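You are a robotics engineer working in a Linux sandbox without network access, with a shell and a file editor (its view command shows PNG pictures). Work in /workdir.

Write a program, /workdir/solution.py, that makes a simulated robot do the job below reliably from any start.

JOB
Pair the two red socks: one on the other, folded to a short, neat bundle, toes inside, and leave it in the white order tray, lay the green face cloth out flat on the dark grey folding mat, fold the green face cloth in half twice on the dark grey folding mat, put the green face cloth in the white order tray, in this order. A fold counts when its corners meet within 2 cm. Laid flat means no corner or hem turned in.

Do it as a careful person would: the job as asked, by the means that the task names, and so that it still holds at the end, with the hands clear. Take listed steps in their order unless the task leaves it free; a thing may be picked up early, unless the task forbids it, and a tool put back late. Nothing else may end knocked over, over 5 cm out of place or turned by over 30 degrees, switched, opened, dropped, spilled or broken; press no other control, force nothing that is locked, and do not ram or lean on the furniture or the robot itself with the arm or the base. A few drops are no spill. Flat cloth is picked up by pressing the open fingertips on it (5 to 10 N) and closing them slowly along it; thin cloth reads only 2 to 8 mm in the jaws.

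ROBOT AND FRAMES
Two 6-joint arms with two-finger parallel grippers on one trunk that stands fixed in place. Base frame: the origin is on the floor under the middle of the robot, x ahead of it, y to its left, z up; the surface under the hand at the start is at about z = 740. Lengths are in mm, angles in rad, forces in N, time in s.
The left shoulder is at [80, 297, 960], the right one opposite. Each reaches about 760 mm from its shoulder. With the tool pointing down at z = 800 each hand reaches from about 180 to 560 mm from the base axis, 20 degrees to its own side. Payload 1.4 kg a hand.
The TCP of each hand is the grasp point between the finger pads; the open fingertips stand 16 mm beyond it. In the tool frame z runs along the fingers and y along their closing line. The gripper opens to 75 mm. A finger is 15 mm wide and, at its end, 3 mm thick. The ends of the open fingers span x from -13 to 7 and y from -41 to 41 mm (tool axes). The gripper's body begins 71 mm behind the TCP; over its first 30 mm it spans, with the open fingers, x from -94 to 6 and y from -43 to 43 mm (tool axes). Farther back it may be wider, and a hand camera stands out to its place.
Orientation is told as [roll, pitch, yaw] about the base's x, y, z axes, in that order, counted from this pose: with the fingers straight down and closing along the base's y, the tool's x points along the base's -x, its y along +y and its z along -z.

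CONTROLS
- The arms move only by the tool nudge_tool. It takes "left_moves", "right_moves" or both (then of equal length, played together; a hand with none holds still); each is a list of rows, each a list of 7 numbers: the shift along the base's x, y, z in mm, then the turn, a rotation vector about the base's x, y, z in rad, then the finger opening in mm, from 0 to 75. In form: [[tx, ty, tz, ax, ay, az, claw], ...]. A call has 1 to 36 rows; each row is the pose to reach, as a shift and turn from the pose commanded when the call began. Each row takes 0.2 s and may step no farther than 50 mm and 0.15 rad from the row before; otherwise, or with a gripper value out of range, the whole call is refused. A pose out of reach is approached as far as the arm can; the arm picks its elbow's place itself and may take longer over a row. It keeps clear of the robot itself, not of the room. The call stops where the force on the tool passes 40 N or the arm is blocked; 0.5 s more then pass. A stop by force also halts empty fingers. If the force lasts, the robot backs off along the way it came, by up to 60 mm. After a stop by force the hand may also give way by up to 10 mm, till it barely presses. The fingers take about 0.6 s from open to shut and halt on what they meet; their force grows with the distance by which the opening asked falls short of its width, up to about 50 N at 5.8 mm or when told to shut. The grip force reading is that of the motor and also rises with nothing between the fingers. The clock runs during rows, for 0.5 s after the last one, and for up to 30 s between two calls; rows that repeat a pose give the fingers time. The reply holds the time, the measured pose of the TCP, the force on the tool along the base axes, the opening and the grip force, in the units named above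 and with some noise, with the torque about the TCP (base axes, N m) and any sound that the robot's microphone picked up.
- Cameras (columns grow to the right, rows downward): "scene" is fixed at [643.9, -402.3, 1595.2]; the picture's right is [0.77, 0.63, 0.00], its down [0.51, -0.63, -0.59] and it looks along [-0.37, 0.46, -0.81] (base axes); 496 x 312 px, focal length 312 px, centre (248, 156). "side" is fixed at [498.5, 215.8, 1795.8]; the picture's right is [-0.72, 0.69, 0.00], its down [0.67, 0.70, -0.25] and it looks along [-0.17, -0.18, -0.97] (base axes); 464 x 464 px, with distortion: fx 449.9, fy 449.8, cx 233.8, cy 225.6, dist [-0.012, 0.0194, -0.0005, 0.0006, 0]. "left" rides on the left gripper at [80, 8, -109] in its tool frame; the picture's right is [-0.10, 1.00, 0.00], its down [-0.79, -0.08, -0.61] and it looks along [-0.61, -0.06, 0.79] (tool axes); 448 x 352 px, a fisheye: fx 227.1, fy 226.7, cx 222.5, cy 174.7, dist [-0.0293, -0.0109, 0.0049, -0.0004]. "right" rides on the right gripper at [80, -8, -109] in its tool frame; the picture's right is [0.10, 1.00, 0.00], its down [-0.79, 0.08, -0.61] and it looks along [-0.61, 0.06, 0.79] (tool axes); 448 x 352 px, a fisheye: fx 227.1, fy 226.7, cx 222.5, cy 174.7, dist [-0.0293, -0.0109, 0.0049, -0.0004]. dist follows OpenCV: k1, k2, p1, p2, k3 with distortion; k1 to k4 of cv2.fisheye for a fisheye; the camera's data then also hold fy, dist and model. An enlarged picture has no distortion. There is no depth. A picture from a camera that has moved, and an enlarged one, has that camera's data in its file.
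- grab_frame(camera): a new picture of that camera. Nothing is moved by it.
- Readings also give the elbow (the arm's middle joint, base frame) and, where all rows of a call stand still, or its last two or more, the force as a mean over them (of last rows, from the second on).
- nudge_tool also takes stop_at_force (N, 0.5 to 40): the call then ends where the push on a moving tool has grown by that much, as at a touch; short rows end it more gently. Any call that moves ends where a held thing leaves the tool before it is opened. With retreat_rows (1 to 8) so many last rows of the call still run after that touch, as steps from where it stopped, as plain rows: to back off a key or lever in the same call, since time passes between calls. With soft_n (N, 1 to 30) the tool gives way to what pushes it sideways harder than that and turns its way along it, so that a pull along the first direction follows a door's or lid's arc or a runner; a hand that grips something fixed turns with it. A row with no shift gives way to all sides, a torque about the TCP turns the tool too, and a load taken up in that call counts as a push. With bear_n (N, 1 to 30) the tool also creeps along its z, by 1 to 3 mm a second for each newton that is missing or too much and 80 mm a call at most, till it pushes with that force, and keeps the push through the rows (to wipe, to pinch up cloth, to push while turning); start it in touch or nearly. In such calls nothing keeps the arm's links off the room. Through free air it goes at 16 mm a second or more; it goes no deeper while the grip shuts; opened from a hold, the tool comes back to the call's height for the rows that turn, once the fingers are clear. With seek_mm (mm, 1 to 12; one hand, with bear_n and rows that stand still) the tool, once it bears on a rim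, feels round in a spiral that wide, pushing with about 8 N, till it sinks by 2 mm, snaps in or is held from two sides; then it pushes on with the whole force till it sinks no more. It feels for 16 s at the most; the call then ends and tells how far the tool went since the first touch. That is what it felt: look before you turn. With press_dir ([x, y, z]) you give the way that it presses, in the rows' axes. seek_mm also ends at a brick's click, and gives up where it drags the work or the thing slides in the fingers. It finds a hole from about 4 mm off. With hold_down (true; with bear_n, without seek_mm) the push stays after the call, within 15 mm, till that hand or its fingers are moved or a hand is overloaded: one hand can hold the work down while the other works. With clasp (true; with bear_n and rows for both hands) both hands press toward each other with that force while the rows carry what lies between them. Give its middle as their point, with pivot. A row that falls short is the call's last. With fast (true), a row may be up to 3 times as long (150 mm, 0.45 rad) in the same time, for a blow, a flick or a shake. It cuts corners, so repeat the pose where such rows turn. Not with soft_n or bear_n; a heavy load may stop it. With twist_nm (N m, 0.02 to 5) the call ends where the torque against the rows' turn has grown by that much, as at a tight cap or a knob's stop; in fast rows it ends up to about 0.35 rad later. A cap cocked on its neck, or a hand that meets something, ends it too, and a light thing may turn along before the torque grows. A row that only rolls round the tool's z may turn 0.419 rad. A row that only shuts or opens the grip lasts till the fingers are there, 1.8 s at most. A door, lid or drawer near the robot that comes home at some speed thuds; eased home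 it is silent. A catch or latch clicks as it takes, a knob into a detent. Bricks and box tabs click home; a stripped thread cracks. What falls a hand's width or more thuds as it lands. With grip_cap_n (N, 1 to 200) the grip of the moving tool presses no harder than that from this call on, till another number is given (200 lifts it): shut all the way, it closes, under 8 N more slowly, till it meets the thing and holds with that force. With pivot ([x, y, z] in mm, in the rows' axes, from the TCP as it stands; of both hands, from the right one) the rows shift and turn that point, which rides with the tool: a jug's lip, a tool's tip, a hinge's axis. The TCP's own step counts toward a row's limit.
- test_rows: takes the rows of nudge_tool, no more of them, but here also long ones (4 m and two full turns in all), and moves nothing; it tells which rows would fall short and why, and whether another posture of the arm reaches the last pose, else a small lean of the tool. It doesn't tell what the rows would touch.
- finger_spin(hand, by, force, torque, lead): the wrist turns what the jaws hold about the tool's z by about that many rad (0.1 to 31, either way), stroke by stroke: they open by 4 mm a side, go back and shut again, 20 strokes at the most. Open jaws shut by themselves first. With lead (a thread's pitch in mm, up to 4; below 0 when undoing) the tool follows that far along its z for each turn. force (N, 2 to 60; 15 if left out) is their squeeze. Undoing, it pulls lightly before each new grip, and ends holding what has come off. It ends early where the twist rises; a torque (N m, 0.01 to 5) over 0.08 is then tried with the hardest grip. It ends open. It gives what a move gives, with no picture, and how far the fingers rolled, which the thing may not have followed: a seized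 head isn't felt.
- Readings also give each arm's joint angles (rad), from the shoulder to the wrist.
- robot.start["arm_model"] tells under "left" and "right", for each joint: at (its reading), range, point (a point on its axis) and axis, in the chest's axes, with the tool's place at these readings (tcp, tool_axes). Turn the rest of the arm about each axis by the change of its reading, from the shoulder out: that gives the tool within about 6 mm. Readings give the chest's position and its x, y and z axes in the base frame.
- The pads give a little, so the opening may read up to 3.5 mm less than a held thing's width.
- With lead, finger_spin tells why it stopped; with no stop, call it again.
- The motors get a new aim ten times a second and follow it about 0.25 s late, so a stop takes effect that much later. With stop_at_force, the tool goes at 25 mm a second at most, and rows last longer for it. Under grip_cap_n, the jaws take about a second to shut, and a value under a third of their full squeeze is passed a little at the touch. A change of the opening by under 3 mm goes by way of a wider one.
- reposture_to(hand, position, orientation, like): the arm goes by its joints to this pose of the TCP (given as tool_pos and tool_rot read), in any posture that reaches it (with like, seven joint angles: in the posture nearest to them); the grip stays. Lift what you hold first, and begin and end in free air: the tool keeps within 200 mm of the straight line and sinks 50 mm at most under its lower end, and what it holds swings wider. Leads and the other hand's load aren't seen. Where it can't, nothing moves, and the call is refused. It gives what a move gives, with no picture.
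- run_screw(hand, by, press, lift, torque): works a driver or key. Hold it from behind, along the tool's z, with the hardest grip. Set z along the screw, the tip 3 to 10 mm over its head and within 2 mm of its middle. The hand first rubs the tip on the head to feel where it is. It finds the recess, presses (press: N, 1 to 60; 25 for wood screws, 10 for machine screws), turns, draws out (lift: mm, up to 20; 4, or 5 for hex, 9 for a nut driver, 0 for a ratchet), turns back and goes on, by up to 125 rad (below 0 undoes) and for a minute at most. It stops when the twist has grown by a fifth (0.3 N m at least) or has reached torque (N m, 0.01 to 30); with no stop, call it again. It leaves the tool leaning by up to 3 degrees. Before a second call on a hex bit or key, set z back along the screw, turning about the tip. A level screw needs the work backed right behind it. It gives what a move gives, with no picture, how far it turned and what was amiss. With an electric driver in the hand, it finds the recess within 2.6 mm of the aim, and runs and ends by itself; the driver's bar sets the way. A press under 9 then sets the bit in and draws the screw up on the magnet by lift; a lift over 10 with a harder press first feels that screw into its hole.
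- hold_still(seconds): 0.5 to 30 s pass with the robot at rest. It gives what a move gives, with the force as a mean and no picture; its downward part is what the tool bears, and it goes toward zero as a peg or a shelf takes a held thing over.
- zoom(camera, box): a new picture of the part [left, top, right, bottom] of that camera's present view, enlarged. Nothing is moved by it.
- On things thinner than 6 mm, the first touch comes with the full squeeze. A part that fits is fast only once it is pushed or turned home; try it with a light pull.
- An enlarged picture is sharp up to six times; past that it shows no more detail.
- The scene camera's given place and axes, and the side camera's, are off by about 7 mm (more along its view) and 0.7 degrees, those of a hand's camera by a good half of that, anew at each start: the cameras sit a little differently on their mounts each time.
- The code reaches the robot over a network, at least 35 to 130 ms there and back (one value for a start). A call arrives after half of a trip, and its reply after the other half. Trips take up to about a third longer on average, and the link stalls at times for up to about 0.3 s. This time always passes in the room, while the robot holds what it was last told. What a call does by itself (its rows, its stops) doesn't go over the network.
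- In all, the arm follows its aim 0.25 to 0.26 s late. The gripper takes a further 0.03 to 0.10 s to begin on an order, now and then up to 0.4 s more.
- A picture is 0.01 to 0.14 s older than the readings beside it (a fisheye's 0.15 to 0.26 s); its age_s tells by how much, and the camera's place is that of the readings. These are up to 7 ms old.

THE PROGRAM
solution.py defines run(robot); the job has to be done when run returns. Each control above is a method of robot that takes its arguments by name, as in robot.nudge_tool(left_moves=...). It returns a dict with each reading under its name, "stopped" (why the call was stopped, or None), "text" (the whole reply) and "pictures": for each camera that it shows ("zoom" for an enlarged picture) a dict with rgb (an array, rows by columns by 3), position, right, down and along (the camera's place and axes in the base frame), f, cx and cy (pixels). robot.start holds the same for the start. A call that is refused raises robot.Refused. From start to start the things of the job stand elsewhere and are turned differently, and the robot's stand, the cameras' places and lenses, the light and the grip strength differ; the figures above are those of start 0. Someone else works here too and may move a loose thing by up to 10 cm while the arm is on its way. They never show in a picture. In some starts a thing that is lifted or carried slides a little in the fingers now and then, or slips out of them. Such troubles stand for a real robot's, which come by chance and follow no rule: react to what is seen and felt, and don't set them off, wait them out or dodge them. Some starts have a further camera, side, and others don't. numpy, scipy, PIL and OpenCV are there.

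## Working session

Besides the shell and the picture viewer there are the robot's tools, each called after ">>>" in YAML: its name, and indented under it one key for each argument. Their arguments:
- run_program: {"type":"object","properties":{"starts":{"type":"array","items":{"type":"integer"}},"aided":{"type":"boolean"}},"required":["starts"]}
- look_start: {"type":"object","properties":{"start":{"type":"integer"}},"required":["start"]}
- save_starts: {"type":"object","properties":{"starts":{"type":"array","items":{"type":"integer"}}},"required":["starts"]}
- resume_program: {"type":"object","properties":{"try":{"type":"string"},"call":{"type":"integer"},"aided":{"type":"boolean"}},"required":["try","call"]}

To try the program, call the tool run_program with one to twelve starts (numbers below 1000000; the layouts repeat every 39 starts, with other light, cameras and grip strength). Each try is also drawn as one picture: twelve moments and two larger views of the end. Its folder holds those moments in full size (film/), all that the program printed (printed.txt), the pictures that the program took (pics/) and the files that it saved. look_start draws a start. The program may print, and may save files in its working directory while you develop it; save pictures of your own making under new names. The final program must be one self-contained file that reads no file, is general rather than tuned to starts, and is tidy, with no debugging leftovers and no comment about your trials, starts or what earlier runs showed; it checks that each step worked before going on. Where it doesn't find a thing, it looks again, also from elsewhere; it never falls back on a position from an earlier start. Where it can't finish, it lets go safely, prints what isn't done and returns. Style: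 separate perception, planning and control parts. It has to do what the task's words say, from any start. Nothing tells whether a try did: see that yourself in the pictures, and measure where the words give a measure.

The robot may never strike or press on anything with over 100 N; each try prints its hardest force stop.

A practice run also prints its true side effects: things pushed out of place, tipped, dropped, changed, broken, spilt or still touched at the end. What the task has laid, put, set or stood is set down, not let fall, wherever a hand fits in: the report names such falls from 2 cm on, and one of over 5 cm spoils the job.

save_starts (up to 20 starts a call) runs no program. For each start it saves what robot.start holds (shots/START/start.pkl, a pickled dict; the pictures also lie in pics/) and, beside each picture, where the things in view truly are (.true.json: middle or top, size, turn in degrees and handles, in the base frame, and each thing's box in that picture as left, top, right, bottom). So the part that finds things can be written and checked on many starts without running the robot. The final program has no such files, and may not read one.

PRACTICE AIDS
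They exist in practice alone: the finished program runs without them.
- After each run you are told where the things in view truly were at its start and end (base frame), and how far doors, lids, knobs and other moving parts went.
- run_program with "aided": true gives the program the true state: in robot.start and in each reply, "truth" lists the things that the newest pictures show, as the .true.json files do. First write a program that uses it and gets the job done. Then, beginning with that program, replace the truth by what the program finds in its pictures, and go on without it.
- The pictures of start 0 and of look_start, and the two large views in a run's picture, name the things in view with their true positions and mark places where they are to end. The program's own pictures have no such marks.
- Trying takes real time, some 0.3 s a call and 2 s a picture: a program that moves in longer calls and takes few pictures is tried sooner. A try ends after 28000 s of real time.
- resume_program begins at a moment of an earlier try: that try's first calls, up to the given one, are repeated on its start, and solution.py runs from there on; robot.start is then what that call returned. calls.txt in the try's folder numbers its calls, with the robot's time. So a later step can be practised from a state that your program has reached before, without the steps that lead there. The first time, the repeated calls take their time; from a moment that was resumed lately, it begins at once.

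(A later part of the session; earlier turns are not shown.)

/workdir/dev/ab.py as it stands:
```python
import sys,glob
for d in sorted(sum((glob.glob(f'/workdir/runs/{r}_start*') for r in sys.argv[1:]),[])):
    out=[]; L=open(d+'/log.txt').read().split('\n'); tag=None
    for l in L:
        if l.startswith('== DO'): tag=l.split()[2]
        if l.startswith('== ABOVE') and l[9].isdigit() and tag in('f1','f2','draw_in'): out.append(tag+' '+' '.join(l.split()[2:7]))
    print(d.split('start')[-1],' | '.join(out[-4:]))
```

```bash
cd /workdir; cat src/p4_plan.py
```

```text
# ======================================================================================
# Planning: where the hands can go
# ======================================================================================

YAWS = np.radians(np.arange(-180, 180, 5.0))
LEANS = np.arange(-0.49, 0.71, 0.07)

WORK_AREA = Grid((220, -380), (620, 450), 20.0)
CAMERA = np.array([80.0, 0.0, -109.0])      # in the tool frame
CLEAR_VIEW = 0.235                          # the middle of what a hand's camera sees past the fingers, off their line

Grip = namedtuple("Grip", "p yaw lean tilt")    # a pose of the fingertips
Wish = namedtuple("Wish", "p yaws tilt span")   # a point for one finger, a cost for each yaw, the way to the other finger
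Plan = namedtuple("Plan", "cost first last")    # each hand's Grip for taking and for setting down
NO_PLAN = Plan(np.inf, None, None)


class Chance:
    """Random choices among plans. They stray the farther, the longer the moves have changed nothing."""

    def __init__(self):
        self.source, self.last, self.stuck = np.random.default_rng(0), None, 0

    def note(self, sight):
        same = self.last and abs(sight.area / self.last.area - 1) < 0.03 and length(sight.centre - self.last.centre) < 20
        self.last, self.stuck = sight, min(self.stuck + 1, 4) if same else 0

    def doubt(self, size):
        return self.source.normal(0, size * (1 + 3 * self.stuck))

    def ways(self, count):
        return direction(2 * np.pi * (self.source.random() + np.arange(count) / count))


def cheapest(plans):
    return min(plans, key=lambda plan: plan.cost, default=NO_PLAN)


def tip_pose(grip):
    return Pose(np.asarray(grip.p, float), turn(grip.tilt) @ tool_axes(grip.yaw, grip.lean))


def tilted(way, angle):
    """The turn that tips the top of a hand toward the way."""
    return level(left_of(way)) * angle


def skews(way):
    """For each yaw, the angle from the way to the closing line."""
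    return wrap(YAWS + np.pi / 2 - heading(way), np.pi)


def closing_along(way, weight, most=np.pi):
    """A cost for each yaw that favours a closing line along the way."""
    return np.where(np.abs(skews(way)) < most, weight * skews(way) ** 2, np.inf)


class Space:
    """Finds poses that the arms reach, clear of the robot, of each other, of the bench and of the tray."""

    def __init__(self, chains):
        self.chains = chains
        self.tray = None
        self.caution = 8.0      # the least room between a finger and the tray

    def _off_robot(self, balls):
        """Distance from the beam that carries the arms and from the shoulders on it."""
        x, y, z = np.moveaxis(balls[..., :10, :], -1, 0)
        beam = length(np.maximum(np.stack([x - 168, np.abs(y) - 470, z - 935], -1), 0))
        shoulder = length(np.stack([x - 60, np.abs(y) - 300, z - 960], -1)) - 80
        return (np.minimum(beam, shoulder) - Kinematics.RADII[:10]).min(-1)

    def _off_bench(self, balls):
        balls, radii = balls[..., 1:9, :], Kinematics.RADII[1:9]
        floor = MAT_Z + TRAY_HEIGHT * (self.tray.margin(balls) > -radii - 10)
        return (balls[..., 2] - radii - floor).min(-1)

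    def _off_tray(self, tip, span):
        """Distance of the open fingers' lower parts from the tray's wall."""
        outer = np.sign(tip.R[..., :2, 1] @ span)[..., None, None]
        below_rim = MAT_Z + TRAY_HEIGHT + 3 - tip.p[2]
        sides = np.array([[x, y, -up] for up in (0, below_rim) for x in (-10 - up / 4, 10) for y in (-4, length(span) + 4)])
        sides = np.where([False, True, False], outer * sides, sides)
        inside = self.tray.margin(tip.p + sides @ np.swapaxes(tip.R, -1, -2))
        return np.maximum(inside.min(-1) - TRAY_WALL, -inside.max(-1))

    def eased(self, hand, tool):
        """The pose itself or, where the arm cannot take it, one close by."""
        chain = self.chains[hand]
        inward = unit((chain.base - tool.p) * [1, 1, 0])
        roll = chain.solve(tool)[2]
        tool = Pose(tool.p, tool.R @ turn(UP * (np.clip(roll, 0.1 - chain.most_roll, chain.most_roll - 0.1) - roll)))
        tilts = turn(np.multiply.outer(sorted(np.arange(-25, 65) * 0.02, key=abs), np.cross(UP, inward))) @ tool.R
        points = tool.p + (tool.R - tilts) @ TIP
        for pull in range(0, 200, 5):
            _, slack, roll = chain.solve(Pose(points + pull * inward, tilts), as_read=True)
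            fits = (slack > 0.07) & (np.abs(roll) < chain.most_roll - 0.02)
            if fits.any():
                tool = Pose(points[fits.argmax()] + pull * inward, tilts[fits.argmax()])
                break
        for _ in range(20):
            lack = -self._off_robot(chain.balls(tool))
            if lack < 1:
                break
            tool = Pose(tool.p + [lack, 0, 0], tool.R)
        return tool

    def relaxed(self, hand, tip):
        """The pose's point, or one nearer to the shoulder where the arm is bent enough for its readings to be true."""
        chain = self.chains[hand]
        points = tip.p + np.outer(np.arange(0, 41, 5), unit((chain.base - tip.p) * [1, 1, 0]))
        return points[np.minimum(chain.solve(tool_at(Pose(points, tip.R)))[1], 0.28).argmax()]

    def costs(self, hand, wish):
        """The cost of meeting the wish, for each yaw and lean; infinite where it cannot be done."""
        chain, (point, R) = self.chains[hand], tip_pose(Grip(wish.p, *np.meshgrid(YAWS, LEANS, indexing="ij"), wish.tilt))
        tool = tool_at(Pose(point, R))
        outward = unit((tool.p - chain.base) * [1, 1, 0])
        strays = (25 * UP, -8 * UP, level(wish.span) / 2 + 6 * outward - 14 * UP)
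        slack = np.min([chain.solve(Pose(tool.p + stray, R))[1] for stray in strays], axis=0)
        slack = np.minimum(slack, chain.most_roll - 0.15 - np.abs(chain.solve(tool)[2]))
        balls = chain.balls(tool)
        room = np.min([self._off_robot(balls), self._off_bench(balls) - 14,
                       self._off_tray(Pose(point, R), wish.span) - self.caution], axis=0)
        cost = (LEANS - 0.1) ** 2 + 0.3 * np.exp(-np.maximum(slack, 0) / 0.12) + 0.3 * np.exp(-np.maximum(room, 0) / 12)
        return np.where((slack > 0.1) & (room > 0), cost + wish.yaws[:, None], np.inf)

    def hold(self, wishes):
        """The best Grips that meet each hand's wish, and their cost."""
        options = {}
        for hand, wish in wishes.items():
            cost = self.costs(hand, wish)
            best = np.argsort(cost, axis=None)[:120 if len(wishes) > 1 else 1]
            yaws, leans = np.unravel_index(best, cost.shape)
            options[hand] = (cost[yaws, leans], Grip(wish.p, YAWS[yaws], LEANS[leans], wish.tilt))
        total = next(iter(options.values()))[0]
        if len(wishes) > 1:
            left, right = (self.chains[hand].balls(tool_at(tip_pose(options[hand][1]))) for hand in wishes)
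            apart = np.array([(length(one[:, None, None] - right) - Kinematics.RADII[:, None, None]
                               - Kinematics.RADII).min((0, 2)) for one in left])
            total = np.add.outer(*(cost for cost, _ in options.values()))
            total = np.where(apart > 0, total + 0.6 * np.exp(-np.maximum(apart, 0) / 15), np.inf)
        chosen = np.unravel_index(total.argmin(), total.shape)
        return {hand: grip._replace(yaw=grip.yaw[k], lean=grip.lean[k])
                for (hand, (_, grip)), k in zip(options.items(), chosen)}, total.min()

    def carry(self, picks, places, ends, stiffness=3.0):
        """A Plan for taking something as the picks wish and setting it down as the places do.

        For each hand and each yaw of taking, ends holds the yaw of setting down that wrings the thing least.
        """
        wrung = {hand: stiffness * (YAWS - end[:, None]) ** 2 for hand, end in ends.items()}
        later = {hand: (self.costs(hand, wish).min(1) + wrung[hand]).min(1) for hand, wish in places.items()}
        first, cost = self.hold({hand: wish._replace(yaws=wish.yaws + later[hand]) for hand, wish in picks.items()})
        if np.isinf(cost):
            return NO_PLAN
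        last, more = self.hold({hand: wish._replace(yaws=wish.yaws + wrung[hand][YAWS == first[hand].yaw][0])
                                for hand, wish in places.items()})
        return Plan(cost + more, first, last)

    def parking(self, hand, lens):
        """The pose of an idle hand: beside the work or, where it would hide that from the camera, high above it."""
        beside = Pose(np.array([260, 500 * SIDE[hand], 940]), tool_axes(0.0))
        rays = unit(at_height(WORK_AREA.xy, MAT_Z) - lens)[..., None, :]
        hidden = (length(np.cross(rays, self.chains[hand].balls(tool_at(beside)) - lens)) < Kinematics.RADII).any(-1)
        return beside if hidden.mean() < 0.03 else Pose(np.array([330, 400 * SIDE[hand], 1230]), tool_axes(0.0, 1.3))

    def lookout(self, outline):
        """The hand, and the pose of its fingertips, whose camera shows the outline best from above."""
        yaws, tilts = np.meshgrid(YAWS, np.arange(0, 0.9, 0.05))
        middle = at_height(Rect.around(outline).centre, MAT_Z)
        distance = np.maximum(260, 2.9 * (np.abs(direction(yaws) @ (outline - middle[:2]).T).max(-1) + 22))
        lens = CAMERA + np.multiply.outer(distance, [-np.sin(CLEAR_VIEW), 0, np.cos(CLEAR_VIEW)])
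        hand = HANDS[int(middle[1] < 0)]
        chain = self.chains[hand]
        R = turn(np.multiply.outer(tilts, np.cross(unit((middle - chain.base) * [1, 1, 0]), UP)))
        R = R @ tool_axes(yaws, -CLEAR_VIEW)
        tool = Pose(middle - (R @ lens[..., None])[..., 0], R)
        _, slack, roll = chain.solve(tool)
        fits = (slack > 0.12) & (np.abs(roll) < chain.most_roll - 0.25) & (self._off_robot(chain.balls(tool)) > 20)
        cost = tilts + distance / 500 + 0.03 * np.abs(yaws) + 10 * ~fits
        k = np.unravel_index(cost.argmin(), cost.shape)
        return hand, Pose(tool.p[k] + R[k] @ TIP, R[k])


# ======================================================================================
# Planning: taking fabric by an edge
# ======================================================================================

# A point on a fabric's edge, the way that leads off the fabric there, and the share of its tilt that a hand takes it with.
Edge = namedtuple("Edge", "p out tilt", defaults=(1.0,))

# One finger stands depth inside the edge and the other margin outside it, the hand tipped outward by tilt and
# turned by skew at most; closing, they move inward by lead. With all the layers in them, the jaws read at least thick.
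# The edge is carried over an arch that is sag lower than the fabric allows, and let go at height, tipped by back.
Style = namedtuple("Style", "depth margin tilt sag height back thick lead skew", defaults=(THINNEST, 8.0, 0.6))
LAYING = Style(24, 9, 0.08, 0, 755, 0.4)
FIRST_FOLD = Style(24, 9, 0.1, 12, 756, 0.3, skew=0.2)
SECOND_FOLD = Style(22, 12, 0.15, 20, 762, 0.55, 2.9)
PACKET = Style(37, 10, 0.25, 0, 760, 0.45, 4.2, 3)
SOCK = Style(20, 9, 0.1, 0, 760, 0.3)
TOE_FOLD = Style(30, 12, 0.15, 8, 768, 0.3, 2.4)
CUFF_FOLD = Style(32, 12, 0.15, 4, 780, 0.4, 2.4)
BUNDLE = Style(40, 14, 0.17, 0, 764, 0.3, 4.9)

EdgePlan = namedtuple("EdgePlan", "cost first last style edges goals")


def dearer(plan, by):
    return plan._replace(cost=plan.cost + by)


def plan_edges(space, style, edges, goals, twist=None, stiffness=3.0):
    """How each hand takes its edge and brings it to its goal, where it is tipped less if it must be.

    The fabric is turned by twist on the way or, with no twist given, folded over, which mirrors the grip.
    """
    if twist is None:
        ends = {hand: YAWS + wrap(heading(goals[hand].out) - heading(edge.out), np.pi) - 2 * skews(edge.out)
                for hand, edge in edges.items()}
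    else:
        ends = dict.fromkeys(edges, YAWS + twist)
    picks = {hand: Wish(at_height(p - style.depth * out, MAT_Z), closing_along(out, 2.0, style.skew),
                        tilted(out, share * style.tilt), (style.depth + style.margin) * out)
             for hand, (p, out, share) in edges.items()}
    best = NO_PLAN
    for less in (0, 0.5, 1):
        if best.cost > 2 * less:
            back = (1 - less) * style.back
            places = {hand: Wish(at_height(p - style.depth * out, style.height), closing_along(out, 0.5),
                                 tilted(out, back), 22 * out) for hand, (p, out, _) in goals.items()}
            plan = EdgePlan(*space.carry(picks, places, ends, stiffness), style._replace(back=back), edges, goals)
            best = cheapest([best, dearer(plan, 2 * less)])
    return best


def plan_one_hand(space, style, edge, goal, twist=None, stiffness=3.0):
    """The best way for either hand to bring the edge to the goal."""
    return cheapest(plan_edges(space, style, {hand: edge}, {hand: goal}, twist, stiffness) for hand in HANDS)


def arch(first, last, top, count=8):
    """Poses along a pointed arch from one grip to another."""
    poses = []
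    for angle in np.linspace(0, np.pi, count + 1)[1:]:
        share = (1 - np.cos(angle)) / 2
        rise = top * (np.sin(angle) + 1 - abs(np.cos(angle))) / 2
        p, *attitude = (a + share * (b - a) for a, b in zip(first, last))
        poses.append(tip_pose(Grip(p + rise * UP, *attitude)))
    return poses


# ======================================================================================
# Planning: the socks
# ======================================================================================

def toe_edge(sock, angle=0.0):
    """The edge at the toe, or so far round the toe's curve toward the sole."""
    ahead = -sock.at(0)[1]
    out = turned(ahead, angle * np.sign(left_of(ahead) @ sock.bulge))
    return Edge(sock.toe + (out - ahead) * sock.width / 2, out)


def cuff_edge(sock, sideways=False):
    """The edge at the cuff's end, or close to it on the side away from the heel."""
    way = sock.at(sock.size)[1]
    out = -left_of(way) * np.sign(left_of(way) @ sock.bulge)
    return Edge(sock.cuff - 24 * way + out * sock.width / 2, out) if sideways else Edge(sock.cuff, way)


def plan_stack(space, socks):
    """Both hands take one sock at its ends and lay it on the other. Returns the plan and the lower sock."""
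    best = (NO_PLAN, None)
    for angle, sideways, (upper, lower) in product((0, 0.35, 0.7, -0.7, -1.57), (False, True), permutations(socks)):
        twist = wrap(heading(lower.cuff - lower.toe) - heading(upper.cuff - upper.toe))
        hands = HANDS if lower.toe[1] > lower.cuff[1] else HANDS[::-1]
        edges, goals = ({hand: (toe_edge(sock, angle), cuff_edge(sock, sideways))[hands.index(hand)] for hand in HANDS}
                        for sock in (upper, lower))
        awkward = 2 * abs(angle) + sideways + abs(lower.heel[0] - 450) / 60
        awkward += max(0, space.tray.margin(lower.points).max() + 35) / 10
        if awkward < best[0].cost and upper.face == lower.face and abs(twist) < 1.6 and goals["left"].p[1] - goals["right"].p[1] > 100:
            plan = dearer(plan_edges(space, SOCK, edges, goals, twist), awkward)
            best = (plan, lower) if plan.cost < best[0].cost else best
    return best


def plan_toe_fold(space, pair):
    """The toes are laid just past the heels."""
    crease, onward = (pair.at(pair.size - share * SOCK_LENGTH)[0] for share in (0.68, 0.36))
    way = unit(onward - crease)
    return plan_one_hand(space, TOE_FOLD, toe_edge(pair), Edge(crease + (length(pair.toe - crease) - 10) * way, way))


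def plan_cuff_fold(space, pair):
    """The cuffs are laid over the toes, right up to the first fold."""
    way = unit(pair.toe - pair.at(0.45 * pair.size)[0])
    return cheapest(dearer(plan_one_hand(space, style, cuff_edge(pair), Edge(pair.toe + 8 * way, way)), cramped)
                    for cramped, style in ((0, CUFF_FOLD), (0.4, CUFF_FOLD._replace(margin=6, tilt=0.03))))


def plan_spread(space, sight, sock, others, mat, chance):
    """One hand takes a sock by an end, or else by any edge, and lays it out across a free part of the mat.

    A sock that lies flat is turned over if its heel would face the robot.
    """
    flip = np.pi * (is_flat_sock(sight, sock) and sock.face < 0)
    options = [(toe_edge(sock), -1, 0.2), (cuff_edge(sock), 1, 0)]
    options += [(Edge(sight.rim(way), way), 1, 3) for way in chance.ways(2)]
    plans = []
    for edge, side, doubt in options:
        doubt += chance.doubt(0.3)
        for x in np.linspace(max(mat.x - 100, 340), min(mat.x + 130, 540), 5):
            cuff, heel, toe = np.array([x, mat.y]) + [(0, 105), (5, -50), (-75, -170)]
            lane = np.vstack([np.linspace(cuff, heel, 5), np.linspace(heel, toe, 5)])
            crowded = max(0, 75 - cKDTree(others).query(lane)[0].min()) if len(others) else 0
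            goal = Edge(cuff, np.array([0, 1.0])) if side > 0 else Edge(toe, unit(toe - cuff))
            twist = wrap(heading(goal.out) - heading(edge.out) + flip)
            plan = plan_one_hand(space, SOCK, edge, goal, twist)
            plans.append(dearer(plan, doubt + crowded / 8 + 0.2 * abs(twist) + abs(x - 460) / 300))
    return cheapest(plans)


def plan_bundle(space, bundle, side):
    """A hand takes all layers of the bundle on the given side and lays it as far back in the tray as it reaches."""
    tray, best = space.tray, NO_PLAN
    for back, angle in product(range(95, -61, -15), (0, 0.6, -0.6)):
        out, awkward = turned(side, angle), (95 - back) / 30 + 3 * abs(angle)
        edge = Edge(bundle.rim(out), out)
        for way in (-tray.axes[0], -tray.axes[1], tray.axes[1]):
            if awkward < best.cost:
                goal = Edge(tray.centre + back * tray.axes[0] + length(edge.p - bundle.centre) * way, way)
                plan = plan_edges(space, BUNDLE, {"left": edge}, {"left": goal}, wrap(heading(way) - heading(out)))
                best = cheapest([best, dearer(plan, awkward + 0.2 * (1 - way @ out))])
    return best


# ======================================================================================
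# Planning: the face cloth
# ======================================================================================

# The inner layer of the second fold takes the shorter way round, and so comes out longer than the outer one.
# The first fold makes up for that: it lays the upper hem this far toward the right side, which stays where it is.
INNER_LEAD = 5.0

# The stiff spine draws the second fold's edge back, so it is set down this far beyond its goal and toward the hems.
SPRING_BACK = np.array([10.0, 5.0])


def hem_at(corner, out):
    """The point close to a corner on that one of its two hems which faces most the given way."""
    normal, along = max(permutations([turned(-corner.inward, sign * np.pi / 4) for sign in (-1, 1)]),
                        key=lambda hems: hems[0] @ out)
    return Edge(corner.p - 16 * along, normal)


def plan_draw(space, heap, goal, leading, chance):
    """One hand takes the heap by a corner, best by one that lies the leading way, or else by any edge."""
    options = [(2.5 + chance.doubt(0.3), Edge(heap.rim(way), way)) for way in chance.ways(6)]
    for corner, sign in product(find_corners(heap.outline), (-1, 1)):
        cost = chance.doubt(0.1) - 0.3 * corner.score - (corner.p - heap.centre) @ leading / 28000
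        options.append((cost, hem_at(corner, sign * left_of(corner.inward))))
    best = NO_PLAN
    for cost, edge in sorted(options, key=lambda option: option[0]):
        if cost < best.cost:
            plan = plan_one_hand(space, LAYING, edge, goal, wrap(heading(goal.out) - heading(edge.out)), 0.1)
            best = cheapest([best, plan._replace(cost=cost + 0.5 * plan.cost)])
    return best


def plan_drag(space, heap, place, chance):
    """The heap is drawn across the middle of its place."""
    way = unit(place.centre - heap.centre)
    return plan_draw(space, heap, Edge(place.centre + 115 * way, way), place.centre - heap.centre, chance)


def plan_shake_out(space, heap, place, chance):
    """The heap is hung up, so that it falls open, and laid down toward the robot."""
    return plan_draw(space, heap, Edge(place.centre - 150 * place.axes[0], -place.axes[0]), np.zeros(2), chance)


def plan_lift(space, heap, place, chance):
    """Two grips, best at neighbouring corners, by which the cloth is hung up and laid on its place."""
    pairs = []
    for left, right in permutations(find_corners(heap.outline), 2):
        line = left.p - right.p
        span, aside = length(line) / CLOTH_SIDE, (heap.outline - left.p) @ left_of(unit(line))
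        if 0.63 < span < 1.08 and line[1] > 60:
            cost = min(aside.max(), -aside.min()) / 60 - left.score - right.score - 0.7 * span
            cost += 0.2 * (np.pi / 2 - heading(line)) ** 2 + max(0, 130 - line[1]) / 60 + chance.doubt(0.07)
            pairs.append((cost, left, right, -left_of(unit(line)) * np.sign(aside.max() + aside.min())))
    goals = {hand: Edge(place.centre + [-CLOTH_SIDE / 2 - 4, 123 * SIDE[hand]] @ place.axes, -place.axes[0])
             for hand in HANDS}
    best = NO_PLAN
    for cost, left, right, out in sorted(pairs, key=lambda pair: pair[0])[:8]:
        if cost < best.cost:
            plan = plan_edges(space, LAYING, {"left": hem_at(left, out), "right": hem_at(right, out)}, goals,
                              np.pi / 2 - heading(left.p - right.p), 0.4)
            best = cheapest([best, plan._replace(cost=cost + 0.3 * plan.cost)])
    return best


def plan_second_fold(space, corners):
    """One hand lays the left short side on the right one, so that the crease, the spine, faces the tray."""
    taken, other = corners[2:].mean(0), corners[:2].mean(0)
    out = unit(taken - other)
    return plan_one_hand(space, SECOND_FOLD, Edge(taken, out), Edge(other + SPRING_BACK @ [-out, left_of(out)], -out))


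def corner_edge(corner, out, aside, angle):
    """The edge close to a corner on the hem that faces out; with an angle, it is taken across the corner."""
    return Edge(corner - (16 - 20 * angle) * aside, np.cos(angle) * out + np.sin(angle) * aside)


def plan_first_fold(space, corners):
    """Both hands lay the far hem on the near one. They take it as squarely as they can reach it."""
    near_right, far_right, far_left, near_left = corners
    out = unit(far_left + far_right - near_left - near_right)
    edges, goals, extra = {}, {}, 0
    for hand, far, near in (("left", far_left, near_left), ("right", far_right, near_right)):
        best, aside = (np.inf, 0, None, None), SIDE[hand] * left_of(out)
        for awkward, angle, tilt, inset in ((0, 0, 1, 0), (0.06, 0.2, 1, 0), (0.18, 0.35, 1, 0), (0.45, 0.5, 1, 0),
                                            (0.6, 0.35, 0.4, 0), (0.9, 0.5, 0.4, 0), (1, 0, 1, 18), (1.3, 0.6, 0, 0)):
            if awkward + 0.1 < best[0]:
                edge = corner_edge(far - inset * aside, out, aside, angle)._replace(tilt=tilt)
                goal = corner_edge(near - inset * aside - INNER_LEAD * left_of(out), -out, aside, angle)
                cost = awkward + plan_edges(space, FIRST_FOLD, {hand: edge}, {hand: goal}).cost
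                best = (cost, awkward, edge, goal) if cost < best[0] else best
        if np.isinf(best[0]):
            return NO_PLAN
        extra, edges[hand], goals[hand] = extra + best[1], *best[2:]
    return dearer(plan_edges(space, FIRST_FOLD, edges, goals), extra)


def plan_folds(space, corners):
    """The plan of the first fold, with the cost of both."""
    half = np.array([corners[0], corners[:2].mean(0), corners[2:].mean(0), corners[3]])
    later = plan_second_fold(space, half).cost
    return dearer(plan_first_fold(space, corners), later) if np.isfinite(later) else NO_PLAN


def cloth_place(space, mat):
    """The square on the mat, clear of the tray, where the cloth is folded most easily, and what that costs."""
    def badness(square):
        rim = np.concatenate([np.linspace(a, b, 12) for a, b in zip(square.corners, np.roll(square.corners, 1, 0))])
        return (max(0, 4 - mat.margin(rim).min()) / 8 + max(0, 36 + space.tray.margin(rim).max()) / 8
                + abs(square.x - 420) / 150 + abs(square.y - mat.y) / 60)

    squares = (Rect(*(mat.centre + shift), mat.yaw, CLOTH_SIDE, CLOTH_SIDE)
               for shift in product(range(-76, 61, 6), range(-96, 25, 8)))
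    squares = sorted(squares, key=badness)
    least, best = badness(squares[0]) + 7, (squares[0], np.inf)
    for square in squares[:140]:
        if badness(square) + 0.8 < least:
            cost = plan_folds(space, square._replace(long=CLOTH_SIDE + 8, wide=CLOTH_SIDE + 8).corners).cost
            if badness(square) + cost < least:
                least, best = badness(square) + cost, (square, cost)
    return best


def plan_packet(space, corners):
    """A hand takes the folded cloth by its spine, toward the loose hems, and draws it across the tray's near end."""
    tray, along = space.tray, unit(corners[2] - corners[3])
    edge = Edge(corners[2:].mean(0) - 22 * along, left_of(along))
    goal = Edge(tray.centre + [84 - tray.long / 2, tray.wide / 2 - 28] @ tray.axes, tray.axes[1])
    return plan_one_hand(space, PACKET, edge, goal, wrap(heading(goal.out) - heading(edge.out)))
```

```bash
cd /workdir; cat src/p2_socks.py src/p3_cloth.py src/p3_eyes.py; cat dev/trace_job.py; ls runs | tail -30
```

```text
# ======================================================================================
# Perception: socks
# ======================================================================================

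class Sock(namedtuple("Sock", "toe heel cuff width points")):
    """A sock lying flat: its middle line from the toe by the heel to the cuff, and the points it covers."""

    @property
    def foot(self):
        return length(self.heel - self.toe)

    @property
    def size(self):
        return self.foot + length(self.cuff - self.heel)

    @property
    def face(self):
        """Which side is up: 1 if, from the toe to the cuff, the heel stands out to the right, else -1."""
        return 1 if left_of(self.cuff - self.toe) @ (self.heel - self.toe) < 0 else -1

    @property
    def bulge(self):
        """The way in which the heel stands out."""
        return -self.face * left_of(unit(self.cuff - self.toe))

    def at(self, s):
        """The point so far from the toe, and the way to the cuff there."""
        way = unit(self.heel - self.toe) if s < self.foot else unit(self.cuff - self.heel)
        return self.heel + (s - self.foot) * way, way


def read_sock(sight, cuffward=None):
    """Fits a bent middle line to a strip. Its cuff is the end that lies cuffward or, that unknown, the blunter one."""
    points, cell = sight.grid.xy[::2, ::2][sight.mask[::2, ::2]], 2 * sight.grid.cell
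    pairs = cKDTree(points).query_pairs(2.3 * cell, output_type="ndarray")
    graph = sparse.coo_matrix((length(points[pairs[:, 0]] - points[pairs[:, 1]]), pairs.T), (len(points),) * 2)
    far = dijkstra(graph, False, 0)
    for _ in range(2):
        near, far = far, dijkstra(graph, False, np.where(np.isfinite(far), far, 0).argmax())
    share = near / (near + far)
    ends = []
    for half in (share, 1 - share):
        outer, inner = (points[(half > low) & (half < low + 0.12)].mean(0) for low in (0.14, 0.28))
        way, limb = unit(outer - inner), points[half < 0.42]
        for _ in range(3):
            along, across = (limb - outer) @ way, (limb - outer) @ left_of(way)
            stations = along.max() - np.linspace(0.12, 0.34, 12) * far[np.isfinite(far)].max()
            slices = [across[np.abs(along - s) < 3] for s in stations]
            known = [(s, (c.min() + c.max()) / 2, np.ptp(c)) for s, c in zip(stations, slices) if len(c)]
            s, middle, width = np.transpose(known)
            slope, offset = np.polyfit(s, middle, 1)
            outer, way = outer + offset * left_of(way), unit(way + slope * left_of(way))
        along = (limb - outer) @ way
        reach = np.percentile(along, 99.5)
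        ends.append(((along > reach - 14).sum() if cuffward is None else way @ cuffward, outer + reach * way, way, np.median(width) + cell))
    (_, toe, toe_way, width), (_, cuff, cuff_way, _) = sorted(ends, key=lambda end: end[0])
    heel = points[np.abs(share - 0.5) < 0.03].mean(0)
    if abs(toe_way @ left_of(cuff_way)) > 0.3:
        crossing = toe + toe_way * np.linalg.solve(np.c_[toe_way, -cuff_way], cuff - toe)[0]
        heel = crossing if length(crossing - heel) < 45 else heel
    return Sock(toe, heel, cuff, width, points)


def unevenness(sight, sock):
    """How much the distance from the middle line to the outline varies, short of the ends."""
    stations = np.arange(0, sock.size, 2.0)
    distances, nearest = cKDTree([sock.at(s)[0] for s in stations]).query(sight.outline)
    flanks = np.abs(stations[nearest] - sock.size / 2) < sock.size / 2 - 35
    return distances[flanks].std() if flanks.any() else np.inf


def is_flat_sock(sight, sock):
    return (abs(sock.size / SOCK_LENGTH - 1) < 0.1 and 0.75 < sight.area / (SOCK_LENGTH * SOCK_WIDTH) < 1.15
            and unevenness(sight, sock) < 7)


def is_pair(sight, pair, folds):
    """Whether one sock lies on the other all along: at full length or, after a fold, with the toes turned in."""
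    shortest, longest, roughest = (0.9, 1.09, 6.5) if folds == 0 else (0.56, 0.75, 9)
    return (shortest < pair.size / SOCK_LENGTH < longest and sight.area < SOCK_WIDTH * (pair.size + 70)
            and unevenness(sight, pair) < roughest)


def is_bundle(sight):
    return Rect.around(sight.outline).long < 138 and sight.area < 0.57 * SOCK_LENGTH * SOCK_WIDTH


# ======================================================================================
# Perception: the face cloth
# ======================================================================================

Corner = namedtuple("Corner", "p inward angle score")


def evenly(outline, step=1.0):
    """A closed outline, smoothed a little and sampled at equal steps."""
    points = ndimage.gaussian_filter1d(outline, 1.2, axis=0, mode="wrap")
    points = np.vstack([points, points[:1]])
    along = np.r_[0, np.cumsum(length(np.diff(points, axis=0)))]
    return np.stack([np.interp(np.arange(0, along[-1], step), along, values) for values in points.T], -1)


def find_corners(outline):
    """The outline's outward bends, each scored by how much it looks like a corner of the cloth."""
    def bend(reach):
        return wrap(heading(np.roll(outline, -reach, 0) - outline) - heading(outline - np.roll(outline, reach, 0)))

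    sharp = bend(8) + bend(18)
    corners = []
    for peak in np.nonzero((sharp == ndimage.maximum_filter1d(sharp, 25, mode="wrap")) & (sharp > 0.9))[0]:
        lines, runs = [], []
        for sign in (-1, 1):
            side = outline[(peak + sign * np.arange(4, 150)) % len(outline)]
            way = np.linalg.svd(side[:24] - side[:24].mean(0))[2][0]
            way = way * np.sign(way @ (side[23] - side[0]))
            astray = np.abs((side - side[:24].mean(0)) @ left_of(way)) > 1.5 + 0.08 * np.arange(len(side))
            lines.append((side[:24].mean(0), way))
            runs.append(astray.argmax() if astray.any() else len(side))
        (a, way_a), (b, way_b) = lines
        angle = np.arccos(np.clip(way_a @ way_b, -1, 1))
        point, blunt = outline[peak], 10.0
        if 0.3 < angle < 2.6:
            crossing = a + way_a * np.linalg.solve(np.c_[way_a, -way_b], b - a)[0]
            blunt = length(crossing - point)
            point = crossing if blunt < 6 else point
        score = np.exp(-((angle - np.pi / 2) / 0.4) ** 2 - (max(blunt - 2.5, 0) / 3) ** 2)
        corners.append(Corner(point, unit(way_a + way_b), angle, score * np.prod(1 - np.exp(-np.array(runs) / 35))))
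    return corners


class Sight:
    """One thing as a picture shows it, mapped onto the plane that it lies in."""

    def __init__(self, grid, top, mask, z, colour):
        self.grid, self.top, self.mask, self.z, self.colour = grid, top, ndimage.binary_fill_holes(mask), z, colour
        self.alike = (self.mask | colour(top)).astype(np.float32)
        self.outline = evenly(grid.outline(self.mask))
        self.points = grid.xy[self.mask]
        self.centre = self.points.mean(0)
        self.area = len(self.points) * grid.cell ** 2

    def covers(self, xy):
        """Whether the thing, or another of its colour, covers the points."""
        columns, rows = np.moveaxis(self.grid.cells(xy), -1, 0)
        return ndimage.map_coordinates(self.alike, [rows, columns], order=1)

    def rim(self, way):
        """The point of the outline that lies the given way from the centre."""
        return self.outline[(unit(self.outline - self.centre) @ way).argmax()]

    def shade(self):
        """Brightness against its surroundings within the thing, as a log ratio; creases show dark."""
        inside = cv2.erode(self.mask.astype(np.uint8), np.ones((7, 7))).astype(np.float32)
        light = np.log(colours(self.top, 1.0)[2])
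        around = cv2.GaussianBlur(light * inside, (0, 0), 14) / (cv2.GaussianBlur(inside, (0, 0), 14) + 1e-6)
        return (light - around) * inside


def four_corners(outline):
    """The four-sided figure that the outline's straight sides make, anticlockwise from the near right."""
    corners = Rect.around(outline).corners
    corners = np.roll(corners, -np.argmin(unit(corners - np.roll(corners, -1, 0))[:, 0]), 0)
    for _ in range(2):
        ends = []
        for a, b in zip(corners, np.roll(corners, -1, 0)):
            way = unit(b - a)
            along, aside = (outline - a) @ way, (outline - a) @ left_of(way)
            side = (np.abs(aside) < 25) & (along > 15) & (along < length(b - a) - 15)
            if side.sum() < 10:
                return corners
            slope, offset = np.polyfit(along[side], aside[side], 1)
            ends.append((a + offset * left_of(way), way + slope * left_of(way)))
        corners = np.array([p + u * np.linalg.solve(np.c_[u, -v], q - p)[0]
                            for (p, u), (q, v) in zip(ends, ends[-1:] + ends[:-1])])
    return corners


def is_folded(sight, corners, folds, slack=0.0):
    """Whether the cloth lies smooth, in the shape that it has after so many true folds."""
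    sides = length(corners - np.roll(corners, -1, 0))
    cut_off = cKDTree(sight.outline).query(corners)[0].max()
    if folds == 0:
        return sides.min() > 265 and np.ptp(sides) < 13 and cut_off < 10 and (sight.shade() < -0.08).sum() < 900
    deep, wide = sides[::2], sides[1::2]
    if folds == 1:
        return 128 < deep.min() and deep.max() < 146 and 265 < wide.min() and wide.max() < 303 and cut_off < 14
    return 134 - slack < sides.min() and sides.max() < 164 + slack / 4 and cut_off < 15 + slack


def drift(view, sight, point, beyond=np.zeros(2), reach=27):
    """How far from the sight a hand's picture shows the thing around a point, and the share that still differs.

    If a way is given, only what lies that way beyond the point counts, and farther out.
    """
    radius = 85 + 20 * length(beyond)
    grid = Grid(point[:2] - radius, point[:2] + radius, 1.5)
    top = grid.warp(view, sight.z)
    seen = sight.colour(top)
    known = (length(grid.xy - point[:2]) < radius) & (view.pixels(at_height(grid.xy, sight.z))[..., 1] < 150)
    known &= (top.max(2) > 0) & ((grid.xy - point[:2]) @ beyond > -10)
    xy, seen = grid.xy[known], seen[known]

    def differs(shift):
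        return np.abs(sight.covers(xy - shift) - seen).mean()

    best = np.zeros(2)
    for step in (reach / 3, reach / 9, reach / 27):
        best = min((best + step * np.array(s) for s in product(range(-2, 3), repeat=2)),
                   key=lambda shift: differs(shift) + 4e-5 * shift @ shift)
    return best, differs(best)


# ======================================================================================
# Perception: looking for things
# ======================================================================================

LOOKOUTS = (("left", (270, 60, 1030)), ("right", (270, -220, 1030)), ("left", (270, 340, 1030)))


def box_points(low, high, height=0.0):
    return np.array(list(product((low[0], high[0]), (low[1], high[1]), (MAT_Z, MAT_Z + height))))


class Eyes:
    """Finds things on the bench: with the fixed cameras and, failing that, with a raised hand's camera."""

    def __init__(self, body):
        self.body = body
        self.doubted = False

    def _views(self):
        for camera in self.body.fixed:
            yield camera, self.body.picture(camera)
        for hand, place in LOOKOUTS:
            with suppress(Setback):
                self.body.move({hand: [Way(place, tool_axes(0.0, 0.25))]}, rest=4)
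            view = self.body.picture(hand)
            self.body.park([hand])
            yield hand, view

    def calibrate(self):
        """Finds the mat and measures the cameras' and the hands' errors against it."""
        body, shots = self.body, []
        mat = next(filter(None, (find_mat(view) for _, view in self._views())), None)
        if mat is None:
            raise Unfinished("the folding mat was not found")
        for camera in body.fixed:
            view = body.raw_close_up(camera, box_points(mat.corners.min(0) - 30, mat.corners.max(0) + 30))
            shots.append(Shot(camera, view))
        for ahead, aside, z, yaw, lean in ((-70, 150, 930, -0.3, 0.2), (-70, 160, 825, -0.8, 0.0),
                                           (-40, 130, 825, 0.5, 0.1), (90, 140, 830, -0.3, 0.5)):
            ways = {}
            for hand, arm in body.arms.items():
                reach = mat.centre + [ahead, aside * SIDE[hand]] - arm.chain.base[:2]
                place = arm.chain.base[:2] + unit(reach) * min(length(reach), 460 + 200 * lean)
                ways[hand] = [Way(at_height(place, z), tool_axes(yaw * SIDE[hand], lean))]
            with suppress(Setback):
                body.move(ways, rest=4)
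            for hand, arm in body.arms.items():
                view = body.raw_picture(hand)
                tips = find_fingertips(view, arm.read, arm.opening)
                shots.append(Shot(hand, view, arm.read, arm.jacobian, tips, arm.opening))
        calibration = Calibration(body.plain, body.space.chains, mat)
        calibration.fit(shots)
        body.use(calibration)
        body.park()

    def mat(self):
        """Looks for the mat again, in case it has been moved; it lies bare."""
        seen = find_mat(self.body.picture(self.body.fixed[0]))
        if seen and length(seen.centre - self.body.calibration.mat.centre) > 20:
            self.body.calibration.mat = seen

    def tray(self):
        """Finds the tray; the hands are empty."""
        for _, view in self._views():
            tray = find_tray(view, self.body.space.tray)
            if tray:
                self.body.space.tray = tray
                return tray
        raise Unfinished("the order tray was not found")

    def tray_shift(self):
        """How far the tray has been moved since it was last seen; the hands may be at work."""
        last = self.body.space.tray
        tray = find_tray(self.body.picture(self.body.fixed[0]), last)
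        if tray is None or length(tray.centre - last.centre) < 12:
            return np.zeros(3)
        self.body.space.tray = tray
        return level(tray.centre - last.centre)

    def find(self, colour, name, z):
        """The Sights of the things of a colour, largest first, mapped at the height z."""
        coarse = Grid(BENCH.low, BENCH.xy[-1, -1], 3.0)
        for camera, view in self._views():
            found = parts(colour(coarse.warp(view, z)), 400)
            if found:
                points = coarse.xy[np.any(found, 0)]
                low, high = points.min(0) - 25, points.max(0) + 25
                if camera not in HANDS:
                    view = self.body.close_up(camera, box_points(low, high, 15))
                grid = Grid(low, high, 1.0)
                top = grid.warp(view, z)
                found = parts(opened(colour(top), 3), 3000)
                if found:
                    return [Sight(grid, top, mask, z, colour) for mask in found]
        raise Unfinished(f"{name} could not be found")

    def from_above(self, sight):
        """The same thing as a hand's camera shows it from above, where nothing hides or distorts its outline."""
        body, (hand, pose) = self.body, self.body.space.lookout(sight.outline)
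        grid = Grid(sight.outline.min(0) - 30, sight.outline.max(0) + 30, 1.0)
        body.move({hand: [Way(at_height(pose.p, max(pose.p[2], 920)), pose.R), Way(*pose)]}, speed=240, rest=3)
        wide = body.picture(hand)
        close = body.close_up(hand, at_height(sight.outline + 22 * unit(sight.outline - sight.centre), MAT_Z), wide)
        body.park([hand])
        top = grid.warp(squared_up(close, wide, body.calibration.mat), sight.z)
        found = parts(opened(sight.colour(top), 3), 0.5 * sight.area)
        if not found:
            raise Setback("the fabric is not where it was")
        return Sight(grid, top, found[0], sight.z, sight.colour)

    def aim(self, sight, hand, point, onward):
        """How far off a hand that brings an edge that way sees the fabric around its goal, where that is plain."""
        shift, differs = drift(self.body.picture(hand), sight, point, onward)
        return level(shift) * (differs < 0.07 and length(shift) < 30)

    def recheck(self, sight, grips):
        """The grips, corrected by what each hovering hand sees. A thing that has been moved is looked for anew."""
        drifts = {hand: drift(self.body.picture(hand), sight, grip.p) for hand, grip in grips.items()}
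        self.doubted = not self.doubted and any(differs > 0.12 or length(shift) > 22 for shift, differs in drifts.values())
        if self.doubted:
            raise Setback("the fabric is not where it was")
        return {hand: grips[hand]._replace(p=grips[hand].p + level(shift) * (differs < 0.07))
                for hand, (shift, differs) in drifts.items()}
"""runs the real Job with logging and pictures"""
import os,pickle,time,traceback
import work as W
from work import *
from hook import Spy,saveimg
def D(P): return f'{P.cost:.1f}'+('' if P.first is None else ''.join(f' {h[0]}{P.first[h].p[:2]}y{np.degrees(P.first[h].yaw):.0f}l{np.degrees(P.first[h].lean):.0f}>{P.last[h].p[:2]}y{np.degrees(P.last[h].yaw):.0f}' for h in P.first))
class Trace:
    def __init__(s,robot,side=True,cached=True,resume=False):
        spy=s.spy=Spy(robot)
        if resume: spy.start=pickle.load(open(f'/workdir/shots/{spy.number if os.path.exists(f"/workdir/shots/{spy.number}") else spy.number%39}/start.pkl','rb'))
        job=s.job=Job(spy); b=s.b=spy.body=job.body; s.k=0; s.cached=cached; s.story=[]; s.last=None; s.views=[]
        if not side: b.fixed=['scene']; b.parks={h:b.space.parking(h,b.plain['scene'].position) for h in HANDS}
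        if resume:
            b.use(pickle.load(open(f'/workdir/dev/cal_{spy.number}.pkl','rb'))[0]); b.wait(0.5)
            for a in b.arms.values(): a.command=a.read; a.gap=a.opening if a.opening>20 else 0
        find=job.eyes.find
        def traced_find(colour,name,z):
            if time.time()-spy.t0>s.limit: raise Unfinished('time')
            S=find(colour,name,z); s.flush(); s.k+=1; t=''
            if colour is red_mask:
                for x in S:
                    r=Rect.around(x.outline); t+=f'[a{x.area/1000:.1f} {r.long:.0f}x{r.wide:.0f}'
                    try: t+=f' s{read_sock(x).size:.0f}]'
                    except Exception as e: t+=' ERR]'
            else:
                q=four_corners(S[0].outline); t=' '.join(f'{v:.0f}' for v in length(q-np.roll(q,-1,0)))+f' t{cKDTree(S[0].outline).query(q)[0].max():.0f} d{(S[0].shade()<-.08).sum()} m{job.mat.margin(q).min():.0f} y{np.degrees(wrap(heading(q[1]-q[0]),np.pi/2)):.0f}'
            spy.log(f'== LOOK {s.k} call {spy.n}',t,'at',S[0].centre,'tray',job.space.tray.centre)
            g=S[0].grid; lo,hi=g.low,g.xy[-1,-1]
            v=b.close_up('side',box_points(lo,hi,15)) if 'side' in b.plain else b.close_up('scene',box_points(lo,hi,15))
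            g2=Grid(lo,hi,max(hi-lo)/400); s.last=[g2,np.ascontiguousarray(g2.warp(v,z)[...,::-1]),t,'end']
            if colour is green_mask or True: pickle.dump([(x.grid.low,x.top,np.packbits(x.mask),x.z) for x in S],open(f'look{s.k:02d}.pkl','wb'))
            return S
        job.eyes.find=traced_find
        fa=job.eyes.from_above
        def traced_fa(sight):
            cu=b.close_up; pic=b.picture; got={}
            b.close_up=lambda *a:got.setdefault('zoom',cu(*a)); b.picture=lambda *a:got.setdefault('plain',pic(*a))
            try: x=fa(sight)
            finally: del b.close_up,b.picture
            if sight.colour is green_mask:
                q=four_corners(x.outline); t=' '.join(f'{v:.0f}' for v in length(q-np.roll(q,-1,0)))+f' t{cKDTree(x.outline).query(q)[0].max():.0f} d{(x.shade()<-.08).sum()}'
            else:
                r=Rect.around(x.outline); t=f'a{x.area/1000:.1f} {r.long:.0f}x{r.wide:.0f}'
            spy.log('== ABOVE',t,'at',x.centre,'off',x.centre-sight.centre)
            pickle.dump(dict(zoom=got['zoom'],plain=got['plain'],mat=job.mat,tray=job.space.tray,folds=job.folds,sock_folds=job.sock_folds,cuffward=job.cuffward,z=x.z,top=x.top,low=x.grid.low,mask=np.packbits(x.mask),story=list(s.story)),open(f'above{s.k:02d}.pkl','wb'))
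            g=x.grid; k=400/max(x.top.shape); g2=Grid(g.low,g.xy[-1,-1],1/k); im=cv2.resize(np.ascontiguousarray(x.top[...,::-1]),None,fx=k,fy=k,interpolation=cv2.INTER_CUBIC)
            s.last=[g2,im,t,'end']
            if sight.colour is green_mask and job.folds==2 and x.area<0.4*278**2 and s.inspects: s.inspect(x)
            return x
        job.eyes.from_above=traced_fa
        le=job.handling._leave_edges; park=b.park
        def traced_le(plan,targets,*a):
            def p2(hands=HANDS):
                if s.releases:
                    for h in hands: b.raw_picture(h)
                    spy.log('released',spy.n)
                park(hands)
            b.park=p2
            try: le(plan,targets,*a)
            finally: del b.park
        job.handling._leave_edges=traced_le; s.releases=False
        for name in('fold_socks','fold_cloth','drag','spread','stack','stow','lay_out','draw_in'): s.wrap(name)
        drift0=W.drift
        def traced_drift(view,sight,point,*a,**k):
            r=drift0(view,sight,point,*a,**k); spy.log('aim' if a else 'drift',r[0],f'{r[1]:.3f}')
            if a:
                g=Grid(point[:2]-100,point[:2]+100,0.8); im=np.ascontiguousarray(g.warp(view,sight.z)[...,::-1]); known=(view.pixels(at_height(g.xy,sight.z))[...,1]<150)&((g.xy-point[:2])@a[0]>-10); im[~known]=im[~known]*0.6
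                for p in sight.outline[::4]+r[0]: cv2.circle(im,tuple(g.cells(p).round().astype(int).tolist()),0,(0,0,255),-1)
                cv2.putText(im,f'{r[0]} {r[1]:.3f}',(3,240),0,.45,(0,255,255),1); cv2.imwrite(f'a{s.k:02d}_{spy.n}.png',im)
            return r
        W.drift=traced_drift
        ts=job.eyes.tray_shift
        def traced_ts():
            d=ts(); spy.log('tray_shift',d)
            if s.snaps and job.folds is None:
                p=b.arms['left'].tip.p; v=b.close_up('scene',np.array([p+[x,y,z] for x in(-90,90) for y in(-90,90) for z in(-140,10)])); saveimg(f's{s.k:02d}x_hang',v.rgb)
            return d
        job.eyes.tray_shift=traced_ts; s.snaps=True; s.limit=5400
        ci=b.close_in
        def traced_ci(targets,*a,**k):
            before={h:b.arms[h].tip.p-t for h,t in targets.items()}; ci(targets,*a,**k)
            spy.log('close_in',*[f'{h[0]} {before[h]} > {b.arms[h].tip.p-t}' for h,t in targets.items()])
        b.close_in=traced_ci
        let=b.let_go
        def traced_let():
            import sys; e=sys.exc_info()[1]; spy.log('SETBACK',e); s.story.append('!'+str(e)[:14].replace('the fabric is ','')+str(e)[14:24]); let()
        b.let_go=traced_let
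    inspects=True
    def inspect(s,x):
        job,b=s.job,s.b; tray=job.space.tray
        if tray.margin(x.centre)<0: return
        q=four_corners(x.outline); way=unit(-tray.axes[1]-0.8*tray.axes[0]); c=q[(q@way).argmax()]; look=c-15*way; side=left_of(way)
        R=tool_axes(heading(-way),0.15); lens=at_height(look+100*way,915); tip=lens-R@CAMERA+R@TIP
        with suppress(Setback): b.move({'left':[Way(tip+70*UP,R,75),Way(tip)]},rest=3)
        box=np.array([[*(look+u*side+v*way),z] for u in(-90,90) for v in(-70,25) for z in(742,760)])
        v=b.close_up('left',box,b.picture('left')); b.park(['left'])
        u,w=np.meshgrid(np.arange(-90,90,1/2.5),np.arange(-70,25,1/2.5)); pts=at_height(look+u[...,None]*side+w[...,None]*way,750); uv=v.pixels(pts).astype(np.float32)
        im=cv2.remap(v.rgb,uv[...,0],uv[...,1],cv2.INTER_CUBIC); im[-6:,::25]=255; saveimg(f'i{s.k:02d}_tray',im); saveimg(f'xz',im)
    def wrap(s,name):
        f=getattr(s.job.handling,name)
        def g(sight,plan,*a):
            tag=name if name[:4]!='fold' else {W.TOE_FOLD.height:'toe',W.CUFF_FOLD.height:'cuff',W.FIRST_FOLD.height:'f1',W.SECOND_FOLD.height:'f2'}.get(plan.style.height,'fold')
            s.spy.log('== DO',tag,D(plan),'edges',*[f'{h[0]}{plan.edges[h].p}>{plan.goals[h].p}' for h in plan.edges]); s.story.append(tag)
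            if s.last:
                gr,im=s.last[:2]; s.last[3]=tag; I=lambda p:tuple(int(v) for v in gr.cells(p).round())
                for h in plan.first: cv2.circle(im,I(plan.first[h].p),4,(0,255,255),-1); cv2.circle(im,I(plan.last[h].p),4,(255,255,0),1)
            if tag in('f1','f2'): s.spy.log('place',s.job.survey[1].centre,s.job.survey[2],'lead',s.job.lead*[1,1,57],'tilts',[e.tilt for e in plan.edges.values()])
            return f(sight,plan,*a)
        setattr(s.job.handling,name,g)
    def flush(s):
        if s.last:
            g,im,t,tag=s.last; cv2.putText(im,t,(3,im.shape[0]-6),0,.55,(255,255,255),1); cv2.imwrite(f's{s.k:02d}_{tag}.png',im); s.last=None
    def prepare(s):
        f=f'/workdir/dev/cal_{s.spy.number}.pkl'
        if s.cached and os.path.exists(f): s.b.use(pickle.load(open(f,'rb'))[0]); s.b.park()
        else:
            s.job.prepare(); pickle.dump((s.b.calibration,None),open(f,'wb'))
    def step(s,step,moves):
        try: s.job.keep_at(step,moves); s.story.append('OK'); ok=True
        except Unfinished as e: s.story.append(f'FAIL({e})'); ok=False
        except Exception: s.spy.log(traceback.format_exc()); s.story.append('CRASH'); ok=False
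        s.flush(); return ok
    def end(s):
        s.spy.save(); t=f'{s.spy.clock:.0f}s '+' '.join(s.story); s.spy.log('STORY',t); print(t)
047_start1011
048_start1011
049_start1011
050_start1011
051_start1011
052_start1011
053_start1095
053_start1096
053_start1098
053_start1101
053_start1107
053_start1112
053_start1116
053_start1120
053_start1121
053_start1124
053_start1129
053_start1130
054_start1172
054_start1175
054_start1178
054_start1180
054_start1182
054_start1184
054_start1186
054_start1188
054_start1191
054_start1193
054_start1196
054_start1203
```

```bash
cd /workdir; for d in runs/054_*; do echo $d $(grep STORY $d/log.txt); done; python dev/ab.py 054
```

```text
runs/054_start1172 STORY 753s stack toe cuff stow drag lay_out !left hand out of reach, lay_out !left hand out of reach, lay_out lay_out f1 !stopped in row 2 (left h f1 f2 !not in the spread spread spread spread spread lay_out lay_out FAIL(time) ['lay the face cloth out flat', 'fold the face cloth in half twice', 'put the face cloth in the tray']
runs/054_start1175 STORY 684s stack toe cuff stow drag lay_out lay_out !stopped in row 2 (left h lay_out f1 spread spread spread spread !stopped in row 27 (right spread spread spread spread FAIL(time) ['lay the face cloth out flat', 'fold the face cloth in half twice', 'put the face cloth in the tray']
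runs/054_start1178 STORY 546s stack toe cuff stow drag lay_out lay_out lay_out lay_out f1 !stopped in row 2 (left h f1 f2 draw_in OK
runs/054_start1180 STORY 425s stack toe cuff stow drag lay_out lay_out f1 f2 draw_in OK
runs/054_start1182 STORY 622s stack toe cuff stow drag lay_out f1 !not in the lay_out drag !not where drag drag !not where drag drag !not where drag drag !not where drag drag !not where drag drag !not where drag drag !not where drag drag !not where drag FAIL(time) ['lay the face cloth out flat', 'fold the face cloth in half twice', 'put the face cloth in the tray']
runs/054_start1184 STORY 505s stack toe cuff stow spread spread spread spread spread spread spread spread spread FAIL(time) ['pair the socks, fold them and leave them in the tray', 'lay the face cloth out flat', 'fold the face cloth in half twice', 'put the face cloth in the tray']
runs/054_start1186 STORY 452s stack !stopped in row 2 (left h stack toe cuff stow drag lay_out lay_out f1 f2 draw_in OK
runs/054_start1188 STORY 620s stack toe cuff stow drag lay_out lay_out f1 f2 spread !stopped in row 4 (right spread spread spread lay_out lay_out FAIL(time) ['lay the face cloth out flat', 'fold the face cloth in half twice', 'put the face cloth in the tray']
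runs/054_start1191 STORY 586s stack !not in the stack !stopped in row 6 (right spread spread !stopped in row 20 (left spread !stopped in row 8 (right spread !right hand out of reach, spread !stopped in row 7 (right spread !stopped in row 7 (right spread !right hand out of reach, spread spread !stopped in row 16 (right spread !stopped in row 5 (right spread !stopped in row 6 (right spread !stopped in row 4 (right spread spread spread !stopped in row 6 (right spread spread !stopped in row 5 (right FAIL(time) ['pair the socks, fold them and leave them in the tray', 'lay the face cloth out flat', 'fold the face cloth in half twice', 'put the face cloth in the tray']
runs/054_start1193 STORY 373s stack toe cuff stow drag lay_out f1 f2 draw_in OK
runs/054_start1196 STORY 389s stack toe cuff stow drag lay_out f1 f2 draw_in OK
runs/054_start1203 STORY 388s stack toe cuff stow drag lay_out f1 f2 draw_in OK
1172 f1 280 281 280 278 t6 | f1 139 292 140 288 t8 | f2 138 299 157 279 t8
1175 f1 139 289 147 291 t12
1178 f1 278 276 278 280 t5 | f1 140 292 141 281 t2 | f2 140 150 146 161 t10 | draw_in 146 143 143 164 t18
1180 f1 142 293 140 286 t8 | f2 145 156 151 149 t8 | draw_in 144 145 143 151 t3
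1182 f1 277 280 280 278 t6
1184 
1186 f1 139 291 138 280 t3 | f2 144 148 139 158 t7 | draw_in 146 142 136 161 t7
1188 f1 140 292 140 285 t6 | f2 151 150 150 153 t18
1191 
1193 f1 139 292 140 290 t5 | f2 137 152 144 160 t6 | draw_in 149 144 138 154 t8
1196 f1 144 294 145 281 t5 | f2 155 150 148 159 t10 | draw_in 152 144 141 161 t11
1203 f1 139 298 143 283 t3 | f2 155 152 146 155 t14 | draw_in 159 147 145 159 t13
```

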